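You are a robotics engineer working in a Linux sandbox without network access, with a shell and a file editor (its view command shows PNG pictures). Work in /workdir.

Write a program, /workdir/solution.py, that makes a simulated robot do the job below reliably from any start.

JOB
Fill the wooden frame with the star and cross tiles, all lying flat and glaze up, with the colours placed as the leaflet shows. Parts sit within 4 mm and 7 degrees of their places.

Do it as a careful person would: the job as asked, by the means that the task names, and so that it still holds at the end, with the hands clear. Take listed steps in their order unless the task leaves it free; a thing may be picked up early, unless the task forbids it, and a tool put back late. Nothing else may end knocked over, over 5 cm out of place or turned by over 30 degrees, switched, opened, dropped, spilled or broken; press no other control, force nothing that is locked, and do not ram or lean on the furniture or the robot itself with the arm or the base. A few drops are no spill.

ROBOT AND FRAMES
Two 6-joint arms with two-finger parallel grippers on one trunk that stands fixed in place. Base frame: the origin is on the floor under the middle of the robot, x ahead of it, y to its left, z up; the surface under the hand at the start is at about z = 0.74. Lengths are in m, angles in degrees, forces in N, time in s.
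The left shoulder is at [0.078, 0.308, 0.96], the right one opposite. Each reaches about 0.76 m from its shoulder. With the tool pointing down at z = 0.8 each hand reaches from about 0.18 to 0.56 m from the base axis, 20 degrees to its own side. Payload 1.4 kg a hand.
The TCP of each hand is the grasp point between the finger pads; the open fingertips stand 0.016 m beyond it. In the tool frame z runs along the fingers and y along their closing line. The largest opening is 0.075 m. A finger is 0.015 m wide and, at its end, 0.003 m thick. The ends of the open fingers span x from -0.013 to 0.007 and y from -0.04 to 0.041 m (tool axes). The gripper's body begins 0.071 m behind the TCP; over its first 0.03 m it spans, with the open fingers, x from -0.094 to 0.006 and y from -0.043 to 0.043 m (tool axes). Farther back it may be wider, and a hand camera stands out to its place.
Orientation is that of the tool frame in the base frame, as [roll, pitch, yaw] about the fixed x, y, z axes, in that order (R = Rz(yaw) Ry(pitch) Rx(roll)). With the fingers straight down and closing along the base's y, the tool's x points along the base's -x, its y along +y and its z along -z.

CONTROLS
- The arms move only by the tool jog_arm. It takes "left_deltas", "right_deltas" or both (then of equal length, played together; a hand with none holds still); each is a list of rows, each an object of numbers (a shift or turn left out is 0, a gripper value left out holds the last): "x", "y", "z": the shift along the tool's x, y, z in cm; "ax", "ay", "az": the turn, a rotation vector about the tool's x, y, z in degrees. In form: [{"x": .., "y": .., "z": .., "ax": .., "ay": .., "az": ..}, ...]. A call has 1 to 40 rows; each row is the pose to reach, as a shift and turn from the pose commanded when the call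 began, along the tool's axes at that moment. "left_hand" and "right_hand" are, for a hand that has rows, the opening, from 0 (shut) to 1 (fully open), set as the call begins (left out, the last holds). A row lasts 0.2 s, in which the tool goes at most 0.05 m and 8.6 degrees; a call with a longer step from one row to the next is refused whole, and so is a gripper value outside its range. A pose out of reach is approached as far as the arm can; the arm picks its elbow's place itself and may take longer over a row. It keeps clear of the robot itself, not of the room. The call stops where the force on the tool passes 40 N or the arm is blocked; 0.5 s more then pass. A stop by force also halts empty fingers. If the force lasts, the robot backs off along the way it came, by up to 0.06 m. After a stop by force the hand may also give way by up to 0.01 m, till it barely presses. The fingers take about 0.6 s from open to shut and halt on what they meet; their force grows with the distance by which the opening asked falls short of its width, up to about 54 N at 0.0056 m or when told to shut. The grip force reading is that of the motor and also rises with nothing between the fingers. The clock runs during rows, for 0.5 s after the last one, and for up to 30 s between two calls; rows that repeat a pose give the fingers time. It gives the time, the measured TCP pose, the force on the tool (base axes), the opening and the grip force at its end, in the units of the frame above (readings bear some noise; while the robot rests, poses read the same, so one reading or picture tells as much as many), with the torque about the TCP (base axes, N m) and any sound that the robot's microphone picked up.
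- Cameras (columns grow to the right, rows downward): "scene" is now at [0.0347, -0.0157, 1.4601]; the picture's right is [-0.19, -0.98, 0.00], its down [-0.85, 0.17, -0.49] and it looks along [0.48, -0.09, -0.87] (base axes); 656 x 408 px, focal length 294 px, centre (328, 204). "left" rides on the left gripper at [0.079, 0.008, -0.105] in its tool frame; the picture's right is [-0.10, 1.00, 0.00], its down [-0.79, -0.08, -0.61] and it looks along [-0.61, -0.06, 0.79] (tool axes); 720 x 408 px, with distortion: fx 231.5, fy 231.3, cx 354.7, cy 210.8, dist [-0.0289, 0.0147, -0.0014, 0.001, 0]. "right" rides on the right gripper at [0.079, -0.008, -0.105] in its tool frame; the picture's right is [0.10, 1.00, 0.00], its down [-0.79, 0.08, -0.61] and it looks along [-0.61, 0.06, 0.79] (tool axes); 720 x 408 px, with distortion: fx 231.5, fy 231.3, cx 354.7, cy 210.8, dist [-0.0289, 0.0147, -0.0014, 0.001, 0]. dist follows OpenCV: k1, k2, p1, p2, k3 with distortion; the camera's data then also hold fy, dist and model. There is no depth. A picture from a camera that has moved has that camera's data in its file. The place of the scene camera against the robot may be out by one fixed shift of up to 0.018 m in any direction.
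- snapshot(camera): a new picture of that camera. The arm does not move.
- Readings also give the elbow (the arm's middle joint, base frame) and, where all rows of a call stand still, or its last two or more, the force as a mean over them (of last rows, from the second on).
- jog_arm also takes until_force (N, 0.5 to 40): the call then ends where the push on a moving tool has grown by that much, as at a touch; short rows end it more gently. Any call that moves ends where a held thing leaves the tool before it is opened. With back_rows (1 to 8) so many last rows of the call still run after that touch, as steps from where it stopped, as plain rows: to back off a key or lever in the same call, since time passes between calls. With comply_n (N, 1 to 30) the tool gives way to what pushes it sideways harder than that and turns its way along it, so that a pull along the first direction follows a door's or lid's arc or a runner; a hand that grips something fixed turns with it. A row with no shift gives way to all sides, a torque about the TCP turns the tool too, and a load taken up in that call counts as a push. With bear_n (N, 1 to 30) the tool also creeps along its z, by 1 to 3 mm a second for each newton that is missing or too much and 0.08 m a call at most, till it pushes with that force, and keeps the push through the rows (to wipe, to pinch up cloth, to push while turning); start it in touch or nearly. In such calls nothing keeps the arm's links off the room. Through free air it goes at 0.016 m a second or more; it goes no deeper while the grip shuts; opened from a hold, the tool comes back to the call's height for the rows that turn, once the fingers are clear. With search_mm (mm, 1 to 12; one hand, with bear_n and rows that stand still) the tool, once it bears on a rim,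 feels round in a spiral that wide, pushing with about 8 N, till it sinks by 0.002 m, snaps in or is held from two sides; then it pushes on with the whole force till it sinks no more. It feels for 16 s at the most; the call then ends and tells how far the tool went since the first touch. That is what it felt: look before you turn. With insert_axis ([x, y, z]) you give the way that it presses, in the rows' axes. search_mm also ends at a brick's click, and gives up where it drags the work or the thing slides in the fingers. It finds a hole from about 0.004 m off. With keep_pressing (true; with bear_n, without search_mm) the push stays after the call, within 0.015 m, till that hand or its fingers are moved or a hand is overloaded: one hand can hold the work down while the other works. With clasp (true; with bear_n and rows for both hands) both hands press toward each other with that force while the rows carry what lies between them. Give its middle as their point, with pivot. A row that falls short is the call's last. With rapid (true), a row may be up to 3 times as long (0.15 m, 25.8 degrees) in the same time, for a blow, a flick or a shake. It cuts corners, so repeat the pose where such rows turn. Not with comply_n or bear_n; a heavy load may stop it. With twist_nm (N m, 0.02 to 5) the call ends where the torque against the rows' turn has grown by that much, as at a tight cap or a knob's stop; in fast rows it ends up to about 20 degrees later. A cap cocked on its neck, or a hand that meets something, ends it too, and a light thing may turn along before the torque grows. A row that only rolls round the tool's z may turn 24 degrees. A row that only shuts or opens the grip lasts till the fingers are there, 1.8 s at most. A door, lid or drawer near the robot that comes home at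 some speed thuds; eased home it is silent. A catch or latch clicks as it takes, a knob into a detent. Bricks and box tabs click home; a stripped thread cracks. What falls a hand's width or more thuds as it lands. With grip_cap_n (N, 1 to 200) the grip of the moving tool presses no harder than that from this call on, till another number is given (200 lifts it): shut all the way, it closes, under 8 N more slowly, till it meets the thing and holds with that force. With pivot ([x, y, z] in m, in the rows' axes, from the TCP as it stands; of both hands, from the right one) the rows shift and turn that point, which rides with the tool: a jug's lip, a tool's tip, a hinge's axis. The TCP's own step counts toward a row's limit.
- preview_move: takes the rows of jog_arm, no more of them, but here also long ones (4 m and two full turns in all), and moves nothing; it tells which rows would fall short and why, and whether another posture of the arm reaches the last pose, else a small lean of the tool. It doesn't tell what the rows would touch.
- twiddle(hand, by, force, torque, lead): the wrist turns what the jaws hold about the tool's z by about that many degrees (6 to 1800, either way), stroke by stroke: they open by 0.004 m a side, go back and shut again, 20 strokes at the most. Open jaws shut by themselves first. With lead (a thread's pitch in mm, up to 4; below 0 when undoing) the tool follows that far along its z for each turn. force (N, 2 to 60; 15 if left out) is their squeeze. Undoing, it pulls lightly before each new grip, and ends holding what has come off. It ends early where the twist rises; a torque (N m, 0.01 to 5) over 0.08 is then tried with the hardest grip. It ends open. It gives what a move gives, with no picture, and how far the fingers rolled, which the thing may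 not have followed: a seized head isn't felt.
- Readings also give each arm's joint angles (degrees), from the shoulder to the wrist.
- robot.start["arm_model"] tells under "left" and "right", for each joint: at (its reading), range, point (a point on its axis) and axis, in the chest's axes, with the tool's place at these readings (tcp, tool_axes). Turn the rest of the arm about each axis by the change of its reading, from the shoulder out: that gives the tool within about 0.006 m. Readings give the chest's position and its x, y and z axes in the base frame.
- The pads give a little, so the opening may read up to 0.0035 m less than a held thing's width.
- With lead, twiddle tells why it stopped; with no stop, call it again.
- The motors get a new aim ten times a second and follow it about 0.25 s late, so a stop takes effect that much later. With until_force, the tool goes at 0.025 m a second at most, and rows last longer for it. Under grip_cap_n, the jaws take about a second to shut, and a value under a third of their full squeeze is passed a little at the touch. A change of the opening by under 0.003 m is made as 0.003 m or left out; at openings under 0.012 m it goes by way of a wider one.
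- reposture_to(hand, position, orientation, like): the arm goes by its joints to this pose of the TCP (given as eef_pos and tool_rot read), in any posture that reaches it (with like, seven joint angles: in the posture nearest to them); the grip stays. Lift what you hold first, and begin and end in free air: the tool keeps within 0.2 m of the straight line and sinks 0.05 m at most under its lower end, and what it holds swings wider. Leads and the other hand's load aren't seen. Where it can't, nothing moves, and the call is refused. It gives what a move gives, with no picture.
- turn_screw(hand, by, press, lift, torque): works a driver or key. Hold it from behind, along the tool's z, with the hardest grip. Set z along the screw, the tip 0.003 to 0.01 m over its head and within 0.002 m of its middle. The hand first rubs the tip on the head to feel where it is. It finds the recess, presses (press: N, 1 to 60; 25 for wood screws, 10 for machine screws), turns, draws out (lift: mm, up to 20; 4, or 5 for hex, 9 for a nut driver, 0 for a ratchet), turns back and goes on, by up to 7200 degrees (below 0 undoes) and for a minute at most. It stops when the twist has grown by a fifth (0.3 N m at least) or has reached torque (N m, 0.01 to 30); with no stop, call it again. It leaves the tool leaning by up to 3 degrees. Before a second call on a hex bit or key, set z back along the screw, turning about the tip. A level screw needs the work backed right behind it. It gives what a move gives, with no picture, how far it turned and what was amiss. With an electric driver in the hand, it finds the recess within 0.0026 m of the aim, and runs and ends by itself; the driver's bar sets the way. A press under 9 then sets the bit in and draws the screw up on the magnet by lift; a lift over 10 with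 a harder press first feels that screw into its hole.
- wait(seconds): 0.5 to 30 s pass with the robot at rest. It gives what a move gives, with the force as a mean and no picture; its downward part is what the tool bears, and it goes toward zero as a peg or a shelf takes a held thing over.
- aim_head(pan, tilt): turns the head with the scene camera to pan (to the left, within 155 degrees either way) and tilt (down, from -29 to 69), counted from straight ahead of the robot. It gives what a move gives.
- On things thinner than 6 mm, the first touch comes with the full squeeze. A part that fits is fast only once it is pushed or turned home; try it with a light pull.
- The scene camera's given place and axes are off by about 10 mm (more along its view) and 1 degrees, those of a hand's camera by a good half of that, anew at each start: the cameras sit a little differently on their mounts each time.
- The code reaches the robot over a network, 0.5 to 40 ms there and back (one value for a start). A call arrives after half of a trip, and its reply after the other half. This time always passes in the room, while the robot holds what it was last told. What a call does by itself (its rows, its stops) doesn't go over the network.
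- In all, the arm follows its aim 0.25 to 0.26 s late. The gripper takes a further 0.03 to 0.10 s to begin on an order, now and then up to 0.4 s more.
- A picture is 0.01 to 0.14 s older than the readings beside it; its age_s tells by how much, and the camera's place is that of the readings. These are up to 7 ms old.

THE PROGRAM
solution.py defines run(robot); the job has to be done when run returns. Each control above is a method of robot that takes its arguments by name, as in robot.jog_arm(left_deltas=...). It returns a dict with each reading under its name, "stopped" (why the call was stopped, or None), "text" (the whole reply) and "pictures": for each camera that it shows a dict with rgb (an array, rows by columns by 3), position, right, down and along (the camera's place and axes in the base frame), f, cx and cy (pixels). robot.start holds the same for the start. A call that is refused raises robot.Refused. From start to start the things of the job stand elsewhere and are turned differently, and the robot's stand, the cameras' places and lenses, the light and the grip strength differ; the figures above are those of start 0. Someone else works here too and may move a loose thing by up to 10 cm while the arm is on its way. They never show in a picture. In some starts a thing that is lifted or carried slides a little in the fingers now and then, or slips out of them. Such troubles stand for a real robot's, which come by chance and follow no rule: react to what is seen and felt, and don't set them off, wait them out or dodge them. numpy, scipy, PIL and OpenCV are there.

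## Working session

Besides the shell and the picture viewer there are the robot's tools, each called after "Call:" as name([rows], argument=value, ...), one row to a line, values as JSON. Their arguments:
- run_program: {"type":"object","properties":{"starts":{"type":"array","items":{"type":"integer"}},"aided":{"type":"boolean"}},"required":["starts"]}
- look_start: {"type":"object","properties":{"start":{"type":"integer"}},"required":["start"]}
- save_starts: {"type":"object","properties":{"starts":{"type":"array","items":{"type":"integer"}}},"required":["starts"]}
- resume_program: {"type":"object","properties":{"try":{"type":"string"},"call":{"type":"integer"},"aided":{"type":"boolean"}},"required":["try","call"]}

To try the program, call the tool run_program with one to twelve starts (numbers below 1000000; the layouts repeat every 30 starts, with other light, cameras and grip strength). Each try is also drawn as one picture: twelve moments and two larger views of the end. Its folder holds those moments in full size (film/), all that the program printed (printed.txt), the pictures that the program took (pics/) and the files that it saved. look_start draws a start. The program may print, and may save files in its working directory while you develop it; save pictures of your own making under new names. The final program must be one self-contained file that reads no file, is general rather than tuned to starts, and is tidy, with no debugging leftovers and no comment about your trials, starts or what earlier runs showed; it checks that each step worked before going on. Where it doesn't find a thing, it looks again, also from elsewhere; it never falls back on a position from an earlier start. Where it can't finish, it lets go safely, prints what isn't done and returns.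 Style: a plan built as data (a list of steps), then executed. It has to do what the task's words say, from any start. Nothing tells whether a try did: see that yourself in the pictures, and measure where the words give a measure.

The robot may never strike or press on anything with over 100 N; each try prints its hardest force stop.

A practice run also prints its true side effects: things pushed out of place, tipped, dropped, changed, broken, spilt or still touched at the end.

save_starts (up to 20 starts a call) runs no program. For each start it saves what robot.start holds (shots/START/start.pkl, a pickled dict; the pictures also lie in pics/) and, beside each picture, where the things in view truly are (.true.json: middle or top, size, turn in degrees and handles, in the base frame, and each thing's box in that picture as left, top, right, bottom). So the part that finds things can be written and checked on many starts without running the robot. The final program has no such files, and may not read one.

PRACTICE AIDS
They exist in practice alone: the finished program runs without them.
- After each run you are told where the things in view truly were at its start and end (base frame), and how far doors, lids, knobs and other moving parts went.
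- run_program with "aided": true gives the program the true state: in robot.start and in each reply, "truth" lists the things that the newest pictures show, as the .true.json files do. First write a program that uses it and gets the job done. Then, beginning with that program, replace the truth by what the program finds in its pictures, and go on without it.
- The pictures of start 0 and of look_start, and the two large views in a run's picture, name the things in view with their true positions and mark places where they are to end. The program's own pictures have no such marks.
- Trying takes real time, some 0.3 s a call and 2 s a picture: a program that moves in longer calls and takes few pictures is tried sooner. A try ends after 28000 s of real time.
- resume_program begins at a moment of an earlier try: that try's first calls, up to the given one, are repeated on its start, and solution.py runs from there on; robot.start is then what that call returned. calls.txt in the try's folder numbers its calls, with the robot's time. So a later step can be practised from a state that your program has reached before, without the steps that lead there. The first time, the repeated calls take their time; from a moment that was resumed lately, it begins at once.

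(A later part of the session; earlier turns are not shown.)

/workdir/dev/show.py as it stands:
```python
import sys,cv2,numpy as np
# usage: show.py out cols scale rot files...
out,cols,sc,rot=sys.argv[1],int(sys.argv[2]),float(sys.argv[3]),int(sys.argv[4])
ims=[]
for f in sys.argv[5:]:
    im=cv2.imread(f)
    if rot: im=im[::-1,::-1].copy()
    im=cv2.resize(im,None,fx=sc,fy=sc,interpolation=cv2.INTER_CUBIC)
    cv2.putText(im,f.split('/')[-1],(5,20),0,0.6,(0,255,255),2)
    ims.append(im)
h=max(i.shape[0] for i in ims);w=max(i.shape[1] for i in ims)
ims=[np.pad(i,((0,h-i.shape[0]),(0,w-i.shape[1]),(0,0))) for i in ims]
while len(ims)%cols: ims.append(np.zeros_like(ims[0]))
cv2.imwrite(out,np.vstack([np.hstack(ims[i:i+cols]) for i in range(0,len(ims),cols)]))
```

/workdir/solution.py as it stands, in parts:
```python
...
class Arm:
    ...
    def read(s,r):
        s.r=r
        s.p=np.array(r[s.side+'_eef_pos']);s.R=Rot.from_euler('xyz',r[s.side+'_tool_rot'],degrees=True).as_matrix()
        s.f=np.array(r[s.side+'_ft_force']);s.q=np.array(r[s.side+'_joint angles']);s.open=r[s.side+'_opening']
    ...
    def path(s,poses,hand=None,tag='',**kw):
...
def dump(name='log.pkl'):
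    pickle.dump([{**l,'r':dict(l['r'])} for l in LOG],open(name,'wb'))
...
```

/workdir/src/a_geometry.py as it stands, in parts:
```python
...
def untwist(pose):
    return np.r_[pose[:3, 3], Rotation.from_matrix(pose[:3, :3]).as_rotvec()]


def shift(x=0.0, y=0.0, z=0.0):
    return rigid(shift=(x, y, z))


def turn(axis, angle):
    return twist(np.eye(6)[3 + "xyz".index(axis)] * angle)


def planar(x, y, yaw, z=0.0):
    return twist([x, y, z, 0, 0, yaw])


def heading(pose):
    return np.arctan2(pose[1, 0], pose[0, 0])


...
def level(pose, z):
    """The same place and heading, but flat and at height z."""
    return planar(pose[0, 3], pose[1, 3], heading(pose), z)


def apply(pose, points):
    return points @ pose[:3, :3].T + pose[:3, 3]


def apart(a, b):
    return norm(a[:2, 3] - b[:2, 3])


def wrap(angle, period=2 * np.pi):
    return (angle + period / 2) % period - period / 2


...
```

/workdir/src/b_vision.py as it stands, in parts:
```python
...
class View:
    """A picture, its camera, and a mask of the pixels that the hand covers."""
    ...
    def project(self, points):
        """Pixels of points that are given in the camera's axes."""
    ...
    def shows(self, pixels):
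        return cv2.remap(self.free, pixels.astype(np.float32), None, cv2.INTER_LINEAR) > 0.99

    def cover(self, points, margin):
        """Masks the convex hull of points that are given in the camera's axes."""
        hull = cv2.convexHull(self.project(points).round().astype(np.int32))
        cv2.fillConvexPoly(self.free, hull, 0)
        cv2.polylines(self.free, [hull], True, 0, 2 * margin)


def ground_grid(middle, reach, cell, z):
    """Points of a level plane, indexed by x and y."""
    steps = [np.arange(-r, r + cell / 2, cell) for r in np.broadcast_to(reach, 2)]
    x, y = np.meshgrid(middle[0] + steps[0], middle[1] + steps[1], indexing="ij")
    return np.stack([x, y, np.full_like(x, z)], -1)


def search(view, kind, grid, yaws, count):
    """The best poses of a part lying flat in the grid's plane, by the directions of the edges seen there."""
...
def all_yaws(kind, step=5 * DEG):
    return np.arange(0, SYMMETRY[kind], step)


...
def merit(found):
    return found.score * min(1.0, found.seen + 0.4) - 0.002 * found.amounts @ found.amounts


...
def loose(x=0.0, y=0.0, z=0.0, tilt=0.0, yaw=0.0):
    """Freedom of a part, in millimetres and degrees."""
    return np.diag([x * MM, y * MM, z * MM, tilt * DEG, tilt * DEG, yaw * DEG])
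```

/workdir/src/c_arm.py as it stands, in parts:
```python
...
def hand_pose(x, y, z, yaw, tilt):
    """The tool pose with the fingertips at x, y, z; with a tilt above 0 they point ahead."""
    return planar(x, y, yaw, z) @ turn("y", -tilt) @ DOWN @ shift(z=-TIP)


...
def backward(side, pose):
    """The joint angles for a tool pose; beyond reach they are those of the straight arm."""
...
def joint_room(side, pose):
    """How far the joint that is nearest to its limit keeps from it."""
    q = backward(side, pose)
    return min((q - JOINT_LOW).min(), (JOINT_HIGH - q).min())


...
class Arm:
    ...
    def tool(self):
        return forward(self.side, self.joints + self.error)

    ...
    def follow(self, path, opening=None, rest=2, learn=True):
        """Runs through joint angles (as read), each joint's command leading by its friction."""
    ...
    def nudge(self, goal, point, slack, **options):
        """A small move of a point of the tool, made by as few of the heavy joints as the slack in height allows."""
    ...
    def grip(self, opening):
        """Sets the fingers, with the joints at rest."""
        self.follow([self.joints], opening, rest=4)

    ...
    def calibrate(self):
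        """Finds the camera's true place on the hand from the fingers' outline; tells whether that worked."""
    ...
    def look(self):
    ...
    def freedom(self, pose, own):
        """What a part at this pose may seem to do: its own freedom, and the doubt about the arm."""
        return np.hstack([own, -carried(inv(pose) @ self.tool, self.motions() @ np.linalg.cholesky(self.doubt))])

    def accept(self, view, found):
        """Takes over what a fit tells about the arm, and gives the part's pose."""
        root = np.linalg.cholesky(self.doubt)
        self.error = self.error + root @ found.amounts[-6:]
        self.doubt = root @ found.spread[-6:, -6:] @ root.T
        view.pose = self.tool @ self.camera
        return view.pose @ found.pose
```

View /workdir/dev/a.png

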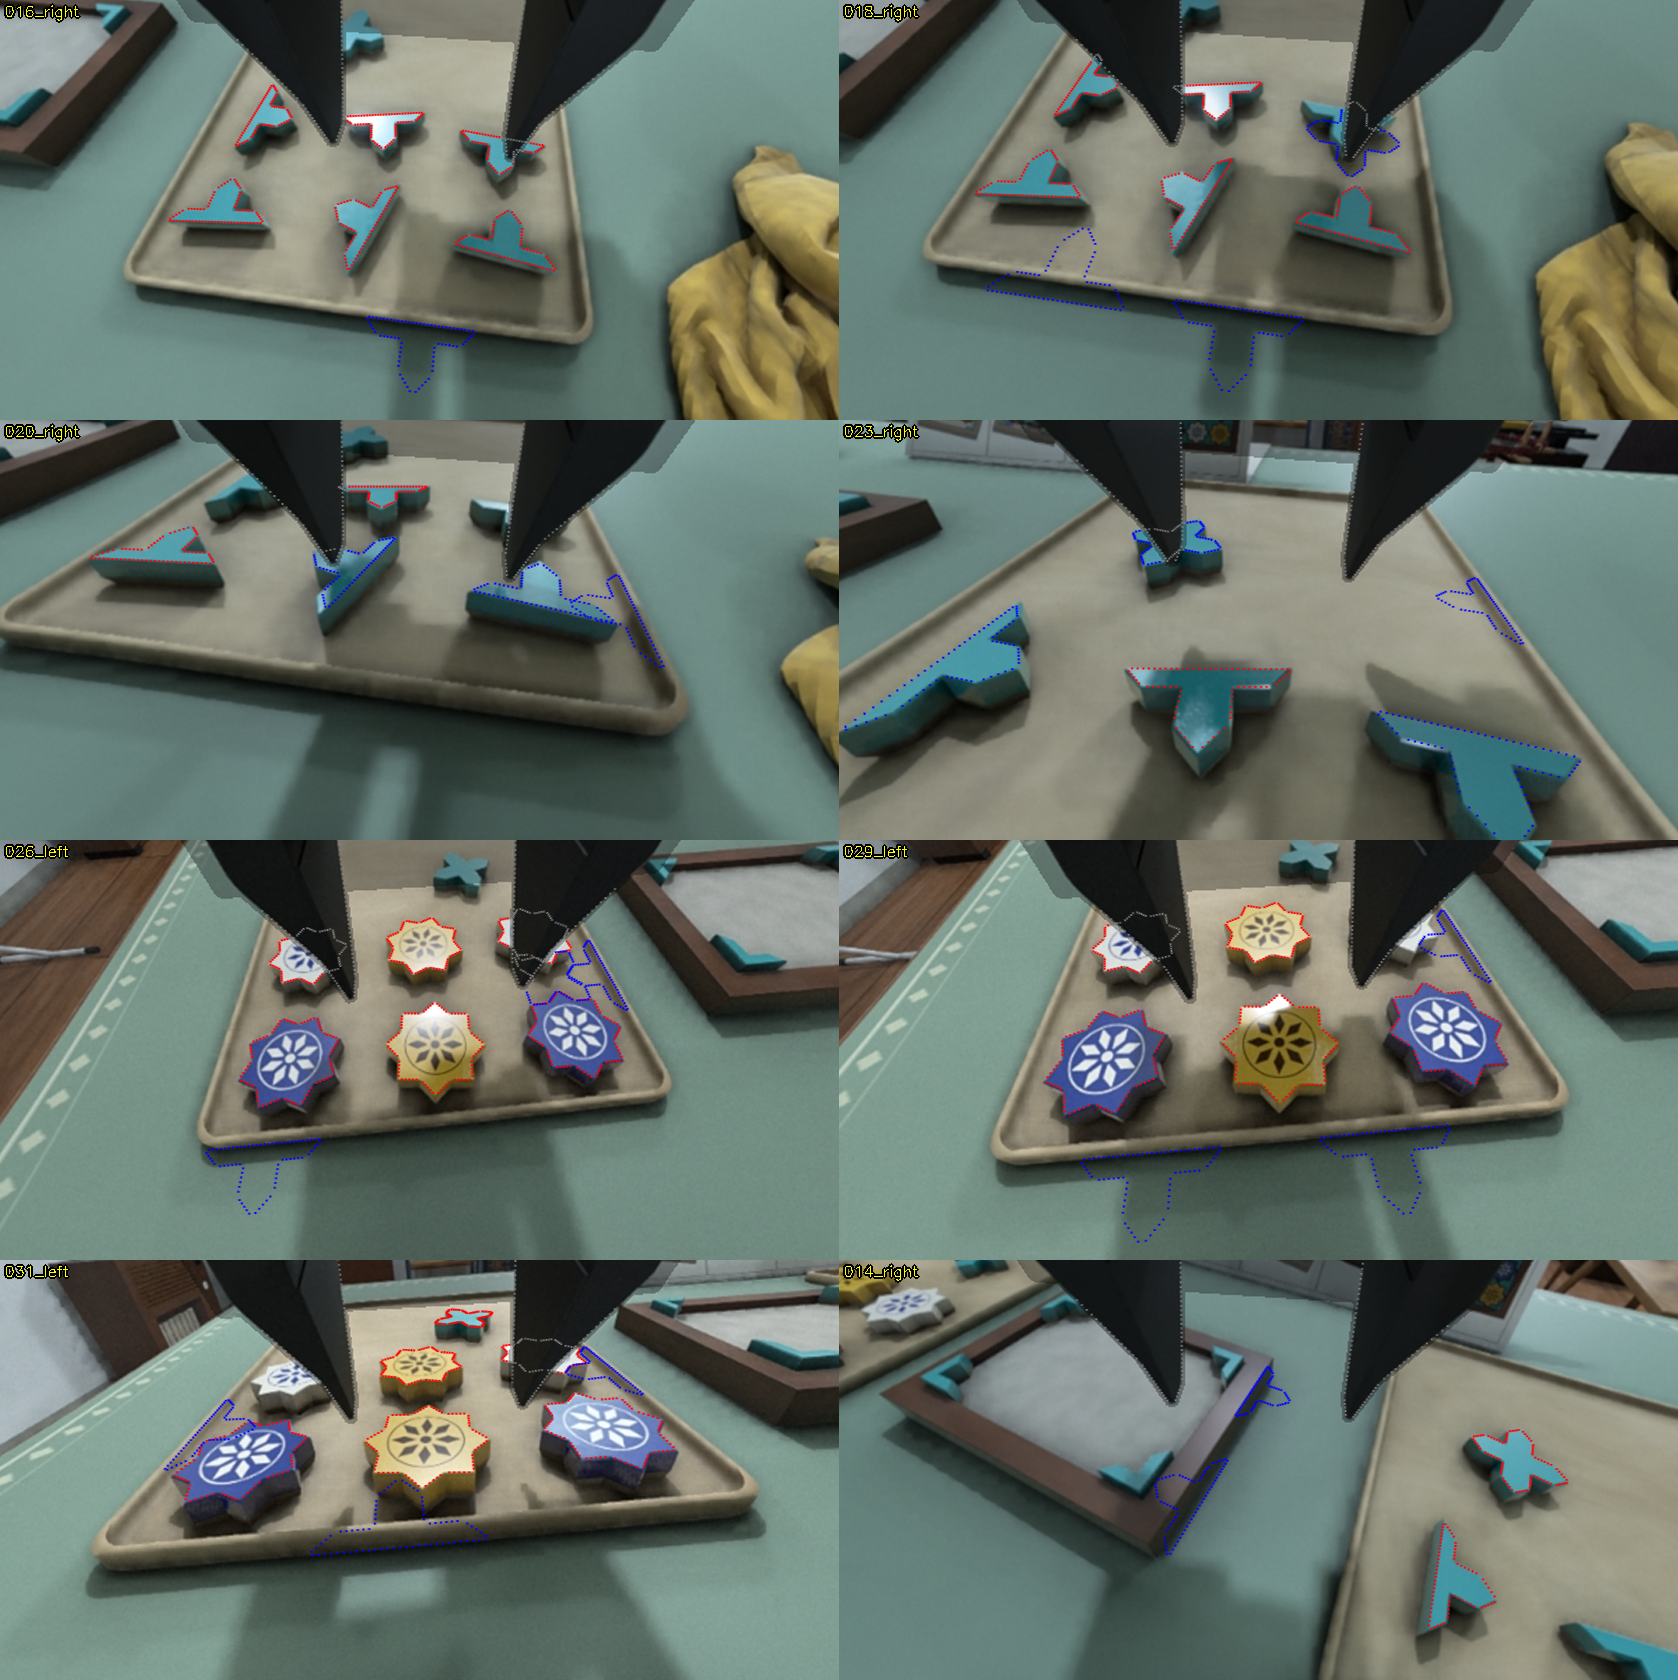

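```bash
cd /workdir; cat > src/d_job.py <<'E'


# ---------------------------------------------------------------- the job

GRIP_DEPTH = 7 * MM
TRAVEL = FRAME_TOP + 50 * MM
GOOD = 0.55

# Where the fingertips take each part (x and heading in its axes) and how wide it is there.
GRIPS = {"star": [(0, (22.5 + 45 * k) * DEG, 54 * MM) for k in range(8)],
         "cross": [(0, (45 + 90 * k) * DEG, 45 * MM) for k in range(4)],
         "half": [(20.5 * MM, 0, 18 * MM), (20.5 * MM, np.pi, 18 * MM),
                  (15.7 * MM, np.pi / 2, 31 * MM), (15.7 * MM, -np.pi / 2, 31 * MM)]}
TILTS = np.arange(0, 41, 5) * DEG


class Trouble(Exception):
    """A step did not go as it should."""


@dataclass(eq=False)
class Tile:
    kind: str
    colour: str
    pose: np.ndarray


@dataclass
class Grasp:
    pose: np.ndarray    # of the tool, in the part's axes
    width: float
    tilt: float


def lifted(pose, by):
    return shift(z=by) @ pose


def strain(side, pose):
    """How awkward a tool pose is to work in; infinite where it is out of reach."""
    room = min(joint_room(side, pose), joint_room(side, lifted(pose, 60 * MM)))
    return np.inf if room < 0 else (12 * DEG / (room + 4 * DEG)) ** 2


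def glaze(view, kind, pose):
    """The colour of a tile, from its side walls and the rim of its face."""
    edges = EDGES[kind]
    outward = edges[:, [4, 3, 5]] * [1, -1, 0]
    facing = ((inv(pose)[:3, 3] - edges[:, :3]) * outward).sum(1) > 0.03
    points = np.vstack([edges[:, :3] - 2.5 * MM * outward, edges[facing, :3] - [0, 0, 4 * MM]])
    pixels = view.project(apply(pose, points))[None]
    colours = view.colours(pixels)[view.shows(pixels)] + 5
    red, green, blue = np.log(colours).T
    teal, yellow, navy = (green + blue) / 2 - red, (red + green) / 2 - blue, blue - (red + green) / 2
    if kind != "star":
        return "teal" if np.percentile(teal, 65) > 0.4 else None
    return "yellow" if np.percentile(yellow, 65) > 0.45 else "blue" if np.percentile(navy, 65) > 0.35 else "white"


class Job:
    def __init__(self, robot):
        self.robot = robot
        self.arms = {side: Arm(robot, side) for side in SHOULDER}
        self.busy = None
        self.tiles = []
        self.laid = []

    # ---- moving about

    def park(self, arm):
        outward = 1 if arm.side == "left" else -1
        up = lifted(arm.tool, max(0, 0.87 - arm.tool[2, 3]))
        arm.go(up, hand_pose(0.25, 0.46 * outward, 0.93, 25 * DEG * outward, 0), step=0.045, rest=0)

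    def travel(self, arm, goal, opening=None):
        if self.busy not in (None, arm):
            self.park(self.busy)
        self.busy = arm
        ways = [lifted(pose, max(0, TRAVEL + TIP - pose[2, 3])) for pose in (arm.tool, goal)]
        if not arm.go(*(ways if apart(arm.tool, goal) > 0.04 else []), goal, opening=opening):
            raise Trouble("the arm was stopped on its way")

    # ---- the frame

    def survey_scene(self):
        self.robot.aim_head(pan=0, tilt=62)
        view = View(self.robot.snapshot(camera="scene")["pictures"]["scene"])
        grid = ground_grid((0.5, 0), (0.3, 0.4), 2.5 * MM, FRAME_TOP + RIM)
        found = max((fit(view, EDGES["frame"], inv(view.pose) @ level(pose, FRAME_TOP), loose(10, 10, 12, 1, 4), (3, 2, 2))
                     for pose in search(view, "frame", grid, all_yaws("frame", 3 * DEG), 4)), key=merit)
        pose = view.pose @ found.pose
        return planar(*pose[:2, 3], wrap(heading(pose), np.pi), FRAME_TOP)

    def see_frame(self, arm, view):
        def fitted(pose, own, tries):
            return best_fit(view, EDGES["frame"], inv(view.pose) @ pose, arm.freedom(pose, own), tries, 0.62)
        found = fitted(arm.frame, loose(4, 4, 0, 0, 2), 0)
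        if merit(found) < 0.62:
            grid = ground_grid(arm.frame[:2, 3], 0.24, 3 * MM, FRAME_TOP + RIM)
            yaws = heading(arm.frame) + np.arange(-45, 46, 3) * DEG
            found = max([found] + [fitted(level(pose, FRAME_TOP), loose(8, 8, 0, 0, 3), 8)
                                   for pose in search(view, "frame", grid, yaws, 4)], key=merit)
        if merit(found) < 0.5:
            raise Trouble("the frame is not in sight")
        arm.frame = level(arm.accept(view, found), FRAME_TOP)
        return arm.frame

    def drag_frame(self, goal):
        options = []
        for arm in self.arms.values():
            for yaw in (-np.pi / 2, np.pi / 2):
                for tilt in TILTS:
                    pose = hand_pose(-(OUTER[0] + INNER[0]) / 2, 0, RIM - GRIP_DEPTH, yaw, tilt)
                    cost = strain(arm.side, arm.frame @ pose) + strain(arm.side, goal @ pose) + (tilt / (20 * DEG)) ** 2
                    options.append((cost, arm, pose))
        cost, arm, pose = min(options, key=lambda option: option[0])
        self.travel(arm, lifted(arm.frame @ pose, 60 * MM), 45 * MM)
        for height in (20 * MM, 0):
            arm.go(lifted(self.see_frame(arm, arm.look()) @ pose, height))
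        arm.nudge(self.see_frame(arm, arm.look()) @ pose, [0, 0, TIP], 1.5 * MM)
        arm.grip(0)
        self.see_frame(arm, arm.look())
        before = arm.tool
        arm.go(goal @ inv(arm.frame) @ arm.tool, step=0.02, learn=False)
        arm.frame = level(arm.tool @ inv(before) @ arm.frame, FRAME_TOP)
        self.see_frame(arm, arm.look())
        arm.follow([arm.joints])
        arm.grip(35 * MM)
        arm.go(lifted(arm.tool, 50 * MM))
        self.see_frame(arm, arm.look())
        for other in self.arms.values():
            other.frame = arm.frame

    # ---- finding tiles

    def spot(self, arm, view, middle, reach):
        """Enters the tiles that a picture shows about a place into the list of loose tiles."""
        grid = ground_grid(middle, reach, 1.5 * MM, TRAY + THICK)
        finds = []
        for kind in GRIPS:
            for pose in search(view, kind, grid, all_yaws(kind), 10):
                found = fit(view, EDGES[kind], inv(view.pose) @ pose, arm.freedom(pose, loose(5, 5, 3, 0, 5)), (6, 4, 2.5, 2))
                if found.seen > 0.7 and merit(found) > GOOD and (colour := glaze(view, kind, found.pose)):
                    finds.append((merit(found), Tile(kind, colour, pose), found))
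        fresh = []
        for _, tile, found in sorted(finds, key=lambda find: -find[0]):
            if all(apart(tile.pose, other.pose) > 25 * MM for other in fresh):
                fresh.append(tile)
                pose = view.pose @ found.pose
                tile.pose = level(pose, TRAY + THICK)
        fresh = [tile for tile in fresh if (abs((inv(arm.frame) @ tile.pose)[:2, 3]) > OUTER).any()]
        self.tiles = fresh + [old for old in self.tiles if all(apart(old.pose, tile.pose) > 30 * MM for tile in fresh)]

    def see_tile(self, arm, view, tile, wide=False):
        def fitted(pose):
            return best_fit(view, EDGES[tile.kind], inv(view.pose) @ pose, arm.freedom(pose, loose(3, 3, 1, 0, 4)), 2, 0.7)
        found = fitted(tile.pose)
        if wide or merit(found) < GOOD:
            grid = ground_grid(tile.pose[:2, 3], 60 * MM, 1.5 * MM, tile.pose[2, 3])
            yaws = heading(tile.pose) + np.arange(-20, 21, 5) * DEG
            found = max([found] + [fitted(pose) for pose in search(view, tile.kind, grid, yaws, 3)
                                   if apart(pose, tile.pose) < 35 * MM], key=merit)
        if merit(found) < 0.4:
            raise Trouble("the tile is not where it was")
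        pose = arm.accept(view, found)
        tile.pose = level(pose, pose[2, 3])
        return tile.pose

    # ---- handling tiles

    def choices(self, tile, target):
        for arm in self.arms.values():
            for x, yaw, width in GRIPS[tile.kind]:
                for tilt in TILTS:
                    pose = hand_pose(x, 0, -GRIP_DEPTH, yaw, tilt)
                    cost = strain(arm.side, tile.pose @ pose) + ((tilt - 5 * DEG) / (20 * DEG)) ** 2
                    for spin in np.arange(0, 6.2, SYMMETRY[tile.kind]) if cost < np.inf else ():
                        slot = target @ turn("z", spin)
                        place = arm.frame @ slot @ pose
                        roll = backward(arm.side, place)[5] ** 2 + backward(arm.side, tile.pose @ pose)[5] ** 2
                        yield cost + 2 * strain(arm.side, place) + 0.3 * roll, arm, tile, Grasp(pose, width, tilt), slot

    def pick(self, arm, tile, grasp):
        self.travel(arm, lifted(tile.pose @ grasp.pose, 50 * MM), FULL_OPENING)
        self.see_tile(arm, arm.look(), tile, wide=True)
        arm.go(lifted(tile.pose @ grasp.pose, GRIP_DEPTH + 6 * MM), opening=grasp.width + 20 * MM)
        for height in (GRIP_DEPTH + 3 * MM, 0):
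            for _ in range(4):
                goal = lifted(self.see_tile(arm, arm.look(), tile) @ grasp.pose, height)
                miss = apply(goal, [0, 0, TIP]) - apply(arm.tool, [0, 0, TIP])
                if norm(miss[:2]) < (3 if height else 1.2) * MM and abs(miss[2]) < (6 if height else 1.3) * MM:
                    break
                arm.nudge(goal, [0, 0, TIP], 1 * MM)
        arm.grip(0)
        self.tiles.remove(tile)
        self.held, self.hold = tile, inv(arm.tool) @ tile.pose
        self.see_held(arm, loose(2, 2, 0.5, 0.7, 4))
        arm.go(lifted(arm.tool, 35 * MM))
        self.see_held(arm, loose(1, 1, 1, 2, 2))

    def see_held(self, arm, freedom):
        view = arm.look()
        found = best_fit(view, EDGES[self.held.kind], inv(arm.camera) @ self.hold, freedom, 4, 0.6)
        if merit(found) < 0.4:
            raise Trouble("the tile is not in the hand")
        self.hold = arm.camera @ found.pose
        outline = OUTLINE[self.held.kind]
        view.cover(apply(found.pose, np.vstack([outline, outline - [0, 0, THICK]])), 2)
        return view

    def insert(self, arm, slot):
        def goal(height):
            return lifted(arm.frame @ slot, height) @ inv(self.hold)

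        def miss():
            self.see_frame(arm, self.see_held(arm, loose(0.5, 0.5, 0.5, 1, 1)))
            return untwist(inv(arm.frame @ slot) @ arm.tool @ self.hold)

        self.travel(arm, goal(THICK + 22 * MM))
        miss()
        arm.go(goal(THICK + 5 * MM))
        off = miss()
        for height, lateral, vertical in ((THICK + 3 * MM, 0.7 * MM, 2.5 * MM), (THICK - 4 * MM, 1 * MM, 2 * MM), (GRIP_DEPTH + 2 * MM, 1.5 * MM, 1.5 * MM)):
            for _ in range(5):
                if norm(off[:2]) < lateral and abs(off[2] - height) < vertical and abs(off[5]) < 1 * DEG and norm(off[3:5]) < 2 * DEG:
                    break
                arm.nudge(goal(height), apply(self.hold, np.array([0, 0, -THICK + 3 * MM])), 0.7 * vertical)
                off = miss()
        arm.grip(arm.opening + 7 * MM)
        self.check(arm, self.held, slot)
        arm.go(lifted(arm.tool, 35 * MM), opening=None)
        arm.grip(FULL_OPENING)
        self.check(arm, self.held, slot)
        self.laid.append((self.held, slot))

    def check(self, arm, tile, slot):
        view = arm.look()
        pose = self.see_frame(arm, view) @ slot
        found = best_fit(view, EDGES[tile.kind], inv(view.pose) @ pose, loose(1, 1, 3, 4, 2), 6, 0.6)
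        return untwist(inv(pose) @ view.pose @ found.pose), found.score

    def lay(self, kind, colour, x, y, yaw):
        target = planar(x * S, y * S, yaw * DEG)
        options = [option for tile in self.tiles if (tile.kind, tile.colour) == (kind, colour) for option in self.choices(tile, target)]
        cost, arm, tile, grasp, slot = min(options, key=lambda option: option[0])
        if cost == np.inf:
            raise Trouble("out of reach")
        self.pick(arm, tile, grasp)
        self.insert(arm, slot)

    def prepare(self):
        for arm in self.arms.values():
            self.park(arm)
        frame = self.survey_scene()
        for arm in self.arms.values():
            arm.frame = frame
            outward = 1 if arm.side == "left" else -1
            self.travel(arm, hand_pose(0.42, frame[1, 3] + 0.3 * outward, 0.89, 0, -10 * DEG))
            arm.calibrate()
            for x, y in ((0.42, 0.3), (0.47, 0.23)):
                self.travel(arm, hand_pose(x, frame[1, 3] + y * outward, 0.89, 0, (x - 0.45) * 5), 0)
                self.spot(arm, arm.look(), (x + 0.04, frame[1, 3] + y * outward), 0.22)
        self.drag_frame(planar(0.36, frame[1, 3], 0, FRAME_TOP))


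LEAFLET = [("half", "teal", 2, 1, 180), ("half", "teal", 2, -1, 180), ("half", "teal", 0, 3, -90),
           ("star", "yellow", 1, 2, 0), ("star", "white", 1, 0, 0), ("star", "blue", 1, -2, 0),
           ("half", "teal", 0, -3, 90), ("cross", "teal", 0, 1, 0), ("cross", "teal", 0, -1, 0),
           ("star", "blue", -1, 2, 0), ("star", "white", -1, 0, 0), ("star", "yellow", -1, -2, 0),
           ("half", "teal", -2, 1, 0), ("half", "teal", -2, -1, 0)]


def run(robot):
    job = Job(robot)
    job.prepare()
    for step in LEAFLET:
        job.lay(*step)
    job.park(job.busy)
E
cat > dev/debug.py <<'E'


# ======== development hooks (not part of the final program)
import time as _time, pickle as _pickle, functools as _ft, os as _os
np.set_printoptions(precision=1,suppress=True,linewidth=220,floatmode='fixed')
_notes=open('notes.txt','w');_LOG=[];_FITS=[];_N=[0];_last={}
def say(*a): print(*a,file=_notes,flush=True)
def six(m): return np.asarray(m)/np.repeat([MM,DEG],3)
def pl(p): return '(%.0f %.0f %.1f %.1f)'%(p[0,3]*1e3,p[1,3]*1e3,p[2,3]*1e3,heading(p)/DEG)
class _Rec:
    def __init__(s,robot): s.robot=robot;s.start=robot.start;s.Refused=robot.Refused;_LOG.append(('start',{},{k:v for k,v in dict(robot.start).items() if k!='pictures'}))
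    def __getattr__(s,name):
        def call(**kw):
            _N[0]+=1
            r=getattr(s.robot,name)(**kw);d=dict(r)
            if 'pictures' in d: d['pictures']={c:{k:v for k,v in p.items() if k!='rgb'} for c,p in d['pictures'].items()}
            _LOG.append((name,kw,d));_last.update(d)
            if d.get('stopped') or 'out of reach' in d.get('text',''): say(_N[0],'!!!',d.get('stopped'),[l for l in d['text'].split('\n') if 'reach' in l])
            extra=[l for l in d.get('text','').split('\n') if any(w in l for w in('sound','heard','thud','click','slip','left the','microphone'))]
            if extra: say(_N[0],'!!! text',extra)
            return r
        return call
def _hook(cls,name,after=None,before=None):
    f=getattr(cls,name,None)
    if f is None: return
    @_ft.wraps(f)
    def g(s,*a,**k):
        c=before(s,*a,**k) if before else None
        try: r=f(s,*a,**k)
        except Trouble as e:
            if not getattr(e,'said',0): say(_N[0],'TROUBLE in',name,e);e.said=1
            raise
        if after: after(s,r,c,*a,**k)
        return r
    setattr(cls,name,g)
def _fol(s,r,c,path,*a,**k):
    if VERBOSE: say(_N[0],'   move',s.side[0],'dq',(path[-1]-c)/DEG,'err',np.array2string((s.joints-path[-1])/DEG,precision=2),'op %.1f'%(s.opening*1e3))
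VERBOSE=True
_hook(Arm,'follow',_fol,lambda s,*a,**k:s.joints.copy())
_hook(Arm,'calibrate',lambda s,r,c:say(_N[0],'calibrate',s.side,r,six(untwist(inv(s.given)@s.camera))))
def _acc(s,r,c,view,found): _last['fit']=found;_FITS.append((_N[0],s.side,'world',found.pose,found.score,s.opening,s.camera,s.tool))
_hook(Arm,'accept',_acc)
def _sc(): return 'sc %.2f seen %.2f'%(_last['fit'].score,_last['fit'].seen)
def _frame(s,r,c,arm,*a,**k):
    t=''
    if _last.get('slot') is not None: t='OFF %s'%six(untwist(inv(arm.frame@_last['slot'])@arm.tool@s.hold))
    say(_N[0],' frame',pl(arm.frame),_sc(),'dq',arm.error/DEG,t)
_hook(Job,'see_frame',_frame)
def _tile(s,r,c,arm,view,tile,*a,**k):
    t=''
    if _last.get('grasp') is not None: t='OFF %s'%six(untwist(inv(tile.pose)@arm.tool@inv(_last['grasp'].pose)))
    say(_N[0],' tile',pl(tile.pose),_sc(),'dq',arm.error/DEG,t)
_hook(Job,'see_tile',_tile)
def _held(s,r,c,arm,*a,**k):
    _FITS.append((_N[0],arm.side,s.held.kind,inv(arm.camera)@s.hold,_last['bf'].score,arm.opening,arm.camera,arm.tool))
    say(_N[0],' held',six(untwist(_last['grasp'].pose@s.hold)),'sc %.2f seen %.2f op %.1f'%(_last['bf'].score,_last['bf'].seen,arm.opening*1e3))
_hook(Job,'see_held',_held)
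_bf=best_fit
def best_fit(*a,**k): _last['bf']=_bf(*a,**k);return _last['bf']
def _pick(s,arm,tile,grasp,*a,**k):
    _last['grasp']=grasp;_last['slot']=None
    say(_N[0],'PICK',arm.side,tile.kind,tile.colour,pl(tile.pose),'tilt %.0f w %.0f'%(grasp.tilt/DEG,grasp.width*1e3),'q',backward(arm.side,tile.pose@grasp.pose)/DEG,'lead',np.array2string(arm.lead.ravel()/DEG,precision=2))
_hook(Job,'pick',None,_pick)
def _ins(s,arm,slot,*a,**k): _last['slot']=slot;say(_N[0],'INSERT',pl(slot),'q',backward(arm.side,arm.frame@slot@inv(s.hold))/DEG)
_hook(Job,'insert',None,_ins)
def _chk(s,*a,**k): _last['slot']=None
_hook(Job,'check',lambda s,r,c,*a,**k:say(_N[0],'CHECK',six(r[0]),'sc %.2f'%r[1]),_chk)
_hook(Job,'spot',lambda s,r,c,*a,**k:say(_N[0],'spot',len(s.tiles),' '.join(t.kind[0]+t.colour[0]+pl(t.pose) for t in s.tiles)))
_hook(Job,'drag_frame',None,lambda s,g,*a,**k:say(_N[0],'DRAG to',pl(g)))
_run=run
def run(robot):
    t=_time.time()
    try: _run(_Rec(robot))
    finally:
        say('real time %.0f'%(_time.time()-t),'clock',_last.get('clock'),'calls',_N[0]);_pickle.dump((_LOG,_FITS),open('log.pkl','wb'))
E
cat > build.sh <<'E'
#!/bin/bash
cd /workdir
if [ "$1" = final ]; then cat src/*.py > solution.py; else cat src/*.py dev/debug.py "$@" > solution.py; fi
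python3 -c "import ast;ast.parse(open('solution.py').read())"
E
chmod +x build.sh; ./build.sh
```

```text
(no output)
```

Call:
run_program(starts=[1], aided=true)

```text
start 1: the program crashed; ended at 75 s after 70 calls; force stops 0; side effects: edge tile3 is still touched; picture: runs/010_start1/film.png
truly, at the start (base frame, m): tile frame middle [0.453, -0.017, 0.757], turned -104.0 degrees; blue star tile middle [0.386, 0.251, 0.754], turned -92.0 degrees; yellow star tile middle [0.475, 0.335, 0.754], turned -66.0 degrees; cross tile middle [0.569, 0.285, 0.754], turned -72.0 degrees; yellow star tile middle [0.39, 0.339, 0.754], turned -53.0 degrees; white star tile middle [0.471, 0.247, 0.754], turned -40.0 degrees; white star tile middle [0.478, 0.424, 0.754], turned -79.0 degrees; blue star tile middle [0.393, 0.427, 0.754], turned -27.0 degrees; half cross tile middle [0.408, -0.218, 0.754], turned -85.0 degrees; cross tile middle [0.572, -0.262, 0.754], turned -100.0 degrees; half cross tile middle [0.408, -0.399, 0.754], turned -98.0 degrees; half cross tile middle [0.407, -0.304, 0.754], turned -20.0 degrees; half cross tile middle [0.459, -0.395, 0.754], turned 85.0 degrees; half cross tile middle [0.469, -0.311, 0.754], turned 100.0 degrees; half cross tile middle [0.474, -0.226, 0.754], turned 175.0 degrees; right tile tray middle [0.53, -0.308, 0.747], turned -90.0 degrees
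truly, at the end (base frame, m): tile frame middle [0.403, -0.015, 0.757], turned -93.0 degrees; blue star tile middle [0.386, 0.251, 0.754], turned -92.0 degrees; yellow star tile middle [0.475, 0.335, 0.754], turned -66.0 degrees; cross tile middle [0.569, 0.285, 0.754], turned -72.0 degrees; yellow star tile middle [0.39, 0.339, 0.754], turned -53.0 degrees; white star tile middle [0.471, 0.247, 0.754], turned -40.0 degrees; white star tile middle [0.478, 0.424, 0.754], turned -79.0 degrees; blue star tile middle [0.393, 0.427, 0.754], turned -27.0 degrees; half cross tile middle [0.408, -0.218, 0.754], turned -85.0 degrees; cross tile middle [0.572, -0.262, 0.754], turned -100.0 degrees; half cross tile middle [0.408, -0.399, 0.754], turned -98.0 degrees; half cross tile middle [0.448, 0.018, 0.774], turned 86.0 degrees; half cross tile middle [0.469, -0.311, 0.754], turned 100.0 degrees; half cross tile middle [0.474, -0.226, 0.754], turned 175.0 degrees; left tile tray middle [0.523, 0.334, 0.747], turned -92.0 degrees; right tile tray middle [0.53, -0.308, 0.747], turned -90.0 degrees
Traceback (most recent call last):
  File "solution.py", line 847, in run
    try: _run(_Rec(robot))
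         ~~~~^^^^^^^^^^^^^
  File "solution.py", line 773, in run
    job.lay(*step)
    ~~~~~~~^^^^^^^
  File "solution.py", line 745, in lay
    self.insert(arm, slot)
    ~~~~~~~~~~~^^^^^^^^^^^
  File "solution.py", line 803, in g
    try: r=f(s,*a,**k)
           ~^^^^^^^^^^
  File "solution.py", line 724, in insert
    off = miss()
  File "solution.py", line 712, in miss
    self.see_frame(arm, self.see_held(arm, loose(0.5, 0.5, 0.5, 1, 1)))
                        ~~~~~~~~~~~~~^^^^^^^^^^^^^^^^^^^^^^^^^^^^^^^^^
  File "solution.py", line 803, in g
    try: r=f(s,*a,**k)
           ~^^^^^^^^^^
  File "solution.py", line 701, in see_held
    raise Trouble("the tile is not in the hand")
<run_path>.Trouble: the tile is not in the hand
```

```bash
cd /workdir; cat runs/010_start1/notes.txt; python3 dev/show.py dev/a.png 3 0.75 1 $(ls runs/010_start1/pics/*_[lr]*.png | tail -18)
```

```text
3    move l dq [ 65.8  -5.2  16.7 -11.0   0.7  40.4] err [-0.34  1.02 -0.10  0.03 -0.39 -1.74] op 75.0
4    move r dq [-66.2  -6.5  11.5  -4.7   0.6 -41.0] err [-0.21  0.45 -0.51  0.87  0.99  0.79] op 75.0
7    move l dq [-41.2  36.4 -41.0  13.6   1.0 -14.7] err [-0.14 -0.23  1.57 -1.02 -0.29  0.06] op 75.0
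8    move l dq [0.0 0.0 0.0 0.0 0.0 0.0] err [ 0.15 -0.13  0.20 -0.18 -0.01  0.04] op 75.0
10    move l dq [0.0 0.0 0.0 0.0 0.0 0.0] err [ 0.01 -0.03  0.05 -0.01 -0.10  0.01] op 45.0
11 calibrate left True [ -3.8  -1.3 -10.1   0.3   0.3   0.2]
12    move l dq [-0.1 -1.3  0.5 -0.9  0.3 -0.2] err [-0.21 -0.02  0.67 -0.24 -0.07 -0.00] op 0.0
13 spot 6 sw(482 425 763.0 8.0) sy(475 337 763.0 20.7) sw(467 249 763.0 1.9) sy(390 344 763.0 33.5) sb(382 257 763.0 40.4) sb(398 433 763.0 15.4)
14    move l dq [ -8.8  -1.2  -1.7 -11.7  -1.7  -8.9] err [ 0.36 -0.19  0.30 -0.32  0.13  0.66] op 0.0
15 spot 7 sw(473 253 763.0 2.7) ct(575 289 763.0 15.3) sy(480 341 763.0 21.1) sw(482 425 763.0 8.0) sy(390 344 763.0 33.5) sb(382 257 763.0 40.4) sb(398 433 763.0 15.4)
16    move l dq [ 50.1 -34.4  39.3   0.9   1.1  24.8] err [ 0.48 -0.01  0.16 -0.97 -0.45 -1.22] op 0.0
17    move r dq [ 34.4  37.0 -40.6  12.8  -0.4   8.5] err [ 0.42 -0.10  0.60 -0.29 -0.11  0.12] op 75.0
18    move r dq [0.0 0.0 0.0 0.0 0.0 0.0] err [-0.04  0.02 -0.14  0.12  0.09  0.06] op 75.0
20    move r dq [0.0 0.0 0.0 0.0 0.0 0.0] err [-0.03 -0.02  0.08 -0.06  0.00 -0.03] op 45.0
21 calibrate right True [-4.6  2.4 -6.8 -0.1 -0.3 -0.3]
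22    move r dq [-0.4 -1.6  1.8 -1.9 -0.1 -0.2] err [-0.07 -0.36  0.97 -0.40 -0.06 -0.17] op 0.0
23 spot 11 ht(393 -218 763.0 5.1) ht(403 -319 763.0 70.6) ht(476 -395 763.0 174.8) ht(391 -392 763.0 -6.8) sw(473 253 763.0 2.7) ct(575 289 763.0 15.3) sy(480 341 763.0 21.1) sw(482 425 763.0 8.0) sy(390 344 763.0 33.5) sb(382 257 763.0 40.4) sb(398 433 763.0 15.4)
24    move r dq [  9.3  -3.0   1.8 -13.2   0.0   9.3] err [ 0.25  0.72 -0.84  0.62 -0.23  0.25] op 0.0
25 spot 12 ht(483 -394 763.0 175.4) ht(490 -304 763.0 -169.4) ht(396 -217 763.0 6.1) ht(400 -396 763.0 -7.3) ht(408 -317 763.0 71.4) sw(473 253 763.0 2.7) ct(575 289 763.0 15.3) sy(480 341 763.0 21.1) sw(482 425 763.0 8.0) sy(390 344 763.0 33.5) sb(382 257 763.0 40.4) sb(398 433 763.0 15.4)
25 DRAG to (360 -28 775.0 0.0)
26    move r dq [ 38.7   7.0   3.9 -10.0  -2.9 -36.1] err [ 0.13 -0.28  1.33 -0.77 -0.08 -0.13] op 45.2
27  frame (449 -8 775.0 -11.9) sc 0.65 seen 0.74 dq [ 1.1  0.9 -0.7  1.4  2.7 -0.3] 
28    move r dq [ 0.3  4.8 -1.0 -5.7 -2.8 -1.1] err [-0.04  0.12  0.37  0.19  0.03  0.05] op 45.2
29  frame (448 -6 775.0 -11.9) sc 0.66 seen 0.46 dq [ 1.1  1.1 -0.9  1.5  2.6 -0.3] 
30    move r dq [ 0.3  1.7  1.0 -3.4  0.0  0.3] err [-0.06  0.27 -0.30  0.48  0.33  0.38] op 45.2
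31  frame (447 -6 775.0 -12.0) sc 0.67 seen 0.41 dq [ 1.0  1.1 -1.0  1.5  2.4 -0.4] 
32    move r dq [ 0.0  0.0  0.0 -0.1 -0.7 -0.4] err [-0.06 -0.21 -0.15 -0.04  0.17  0.05] op 45.2
33    move r dq [0.0 0.0 0.0 0.0 0.0 0.0] err [-0.05 -0.03  0.04  0.15 -0.26 -0.06] op 17.8
34  frame (449 -6 775.0 -12.2) sc 0.70 seen 0.35 dq [ 1.1  1.2 -1.1  1.6  2.4 -0.4] 
35    move r dq [  6.8 -17.3  31.9 -14.3  -0.4  -5.4] err [-1.02  0.56 -1.57 -6.85  1.70 -1.12] op 18.4
36  frame (395 -2 775.0 0.2) sc 0.79 seen 0.37 dq [ 1.1  1.5 -1.0  1.0  2.5 -0.7] 
37    move r dq [0.0 0.0 0.0 0.0 0.0 0.0] err [-0.20 -0.06  0.23 -0.52  0.17 -0.10] op 18.2
38    move r dq [0.0 0.0 0.0 0.0 0.0 0.0] err [-0.03  0.11 -0.13  0.03  0.16  0.06] op 35.2
39    move r dq [ 0.0 -5.9 -3.6  9.5  0.0  0.0] err [-0.34 -0.03 -1.19 -0.04 -0.06 -0.14] op 35.2
40  frame (397 -3 775.0 -0.1) sc 0.75 seen 0.63 dq [ 1.4  1.5 -1.1  1.6  2.1 -0.4] 
40 PICK right half teal (483 -394 763.0 175.4) tilt 15 w 18 q [-12.9  39.3 101.0  24.8  87.9  -8.0] lead [ 0.17  1.35  0.40  0.65  0.55  0.36 -0.36 -1.45 -0.68 -0.58 -0.55 -0.53]
41    move r dq [-64.4   2.7  -2.0  -2.7  -0.1  30.4] err [-0.25  0.21  0.66  0.03  0.32 -0.04] op 75.0
42  tile (482 -394 761.9 178.5) sc 0.77 seen 1.00 dq [ 1.8  1.0 -1.8  1.5  2.0  0.0] OFF [-2.2 -1.2 52.7  0.3  0.2 -3.4]
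43    move r dq [-0.5  4.3  3.0 -6.9 -1.2 -3.8] err [-0.06  0.29  0.09  0.11 -0.09 -0.11] op 38.0
44  tile (483 -394 761.9 178.9) sc 0.81 seen 0.68 dq [ 1.8  0.8 -1.7  1.4  2.0  0.1] OFF [ 2.7 -0.2 11.5 -0.2 -0.2 -0.5]
45  tile (483 -394 761.8 178.7) sc 0.83 seen 0.68 dq [ 1.7  0.8 -1.6  1.3  1.9  0.1] OFF [ 3.0 -0.1 11.8 -0.2 -0.2 -0.3]
46    move r dq [ 0.0  1.9  0.0 -2.1 -0.2 -0.3] err [-0.02  0.10 -0.03  0.44  0.06  0.06] op 38.0
47  tile (484 -393 761.7 178.7) sc 0.86 seen 0.66 dq [ 1.7  0.7 -1.6  1.3  1.8  0.1] OFF [ 2.8  0.3 -0.6 -0.4 -0.4 -0.2]
48    move r dq [ 0.0  0.0  0.0 -0.6 -0.3 -0.1] err [ 0.07 -0.03 -0.11  0.67  0.22  0.06] op 38.0
49  tile (484 -393 761.9 178.6) sc 0.87 seen 0.66 dq [ 1.6  0.7 -1.5  1.3  1.7  0.2] OFF [ 3.0  0.3 -0.4 -0.5 -0.3 -0.1]
50    move r dq [ 0.0  0.0  0.0 -0.7 -0.3  0.0] err [ 0.02  0.01 -0.06  0.64  0.23 -0.02] op 38.0
51  tile (484 -393 761.9 179.2) sc 0.88 seen 0.66 dq [ 1.6  0.7 -1.5  1.2  1.7  0.2] OFF [ 2.6  0.4 -0.3 -0.6 -0.2 -0.7]
52    move r dq [ 0.0  0.0  0.0 -0.5 -0.4 -0.7] err [ 0.06 -0.08  0.07  0.31  0.17 -0.03] op 38.0
53    move r dq [0.0 0.0 0.0 0.0 0.0 0.0] err [-0.05  0.00 -0.05 -0.08  0.09  0.06] op 17.4
54  held [-2.1 -1.1 -0.2  0.7 -0.2  1.6] sc 0.85 seen 0.27 op 17.4
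55    move r dq [ 0.0 -4.2 -2.1  6.3  0.0  0.0] err [ 0.13 -0.82  0.51 -0.43  0.02 -0.00] op 17.4
56  held [-2.1 -1.2 -0.2  0.4 -0.3  1.4] sc 0.87 seen 0.29 op 17.4
56 INSERT (64 32 0.0 180.0) q [ 41.3  57.0  64.6  46.8 100.0  41.8]
57    move r dq [ 54.4  19.7 -38.6  22.7  13.6  53.7] err [ 0.21 -0.15  0.23 -0.49 -0.02 -0.06] op 17.4
58  held [-2.1 -1.1 -0.2  0.3 -0.4  1.4] sc 0.72 seen 0.27 op 17.4
58  frame (395 -5 775.0 -0.1) sc 0.70 seen 0.57 dq [ 1.7  1.1 -1.3  1.6  1.8 -0.1] OFF [ 1.0 -2.3 35.5  0.4 -0.3  0.7]
59    move r dq [-0.3  0.2  2.9 -3.5  0.0  0.4] err [ 0.06  0.32 -0.92  0.42  0.01 -0.04] op 17.2
60  held [-2.1 -1.0 -0.1  0.3 -0.1  1.5] sc 0.76 seen 0.29 op 17.2
60  frame (395 -5 775.0 -0.1) sc 0.72 seen 0.56 dq [ 1.8  1.1 -1.3  1.6  1.8 -0.1] OFF [-0.0 -3.3 23.5 -0.1  0.4  0.3]
61    move r dq [0.0 0.4 0.0 0.2 0.7 0.1] err [ 0.11 -0.02 -0.13  0.36  0.11  0.18] op 17.2
62  held [-2.2 -1.0 -0.1  0.2 -0.3  1.3] sc 0.79 seen 0.27 op 17.2
62  frame (395 -5 775.0 -0.1) sc 0.71 seen 0.57 dq [ 1.7  1.1 -1.4  1.6  1.8 -0.1] OFF [ 0.3  0.5 20.7  0.8  0.2 -0.4]
63    move r dq [ 0.0  0.9  0.0 -0.8 -0.1 -0.4] err [ 0.05 -0.21  0.08 -0.51 -0.29  0.01] op 17.2
64  held [-2.1 -1.0 -0.1  0.3 -0.1  1.3] sc 0.78 seen 0.29 op 17.2
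64  frame (394 -4 775.0 0.0) sc 0.71 seen 0.56 dq [ 1.7  1.1 -1.4  1.7  1.9 -0.1] OFF [-1.5 -2.0 14.4  0.5  0.4 -0.0]
65    move r dq [ 0.0  0.0  0.0  0.5  0.1 -0.0] err [-0.01 -0.19  0.21 -0.16  0.03 -0.03] op 17.2
66  held [-2.1 -0.9 -0.1  0.2 -0.1  1.3] sc 0.80 seen 0.29 op 17.2
66  frame (395 -4 775.0 0.0) sc 0.70 seen 0.57 dq [ 1.7  1.2 -1.3  1.6  1.8 -0.1] OFF [ 0.1 -0.6 14.2  0.8  0.1 -0.0]
67    move r dq [ 0.0  0.6  0.0 -0.4  0.1 -0.1] err [ 0.04  0.56 -0.07  0.38 -0.04 -0.16] op 17.2
68  held [-2.1 -0.9 -0.0  0.6  0.0  1.3] sc 0.67 seen 0.27 op 17.2
68  frame (394 -5 775.0 0.2) sc 0.68 seen 0.59 dq [ 1.7  1.1 -1.3  1.6  1.8 -0.2] OFF [ 2.2  1.6  4.7  1.9 -0.5  0.1]
69    move r dq [-0.4 -0.5  0.0 -0.3 -1.1 -0.1] err [ 0.11  0.37 -0.01 -0.57 -0.24 -0.25] op 17.2
70 TROUBLE in see_held the tile is not in the hand
real time 87 clock 74.7 calls 70
```

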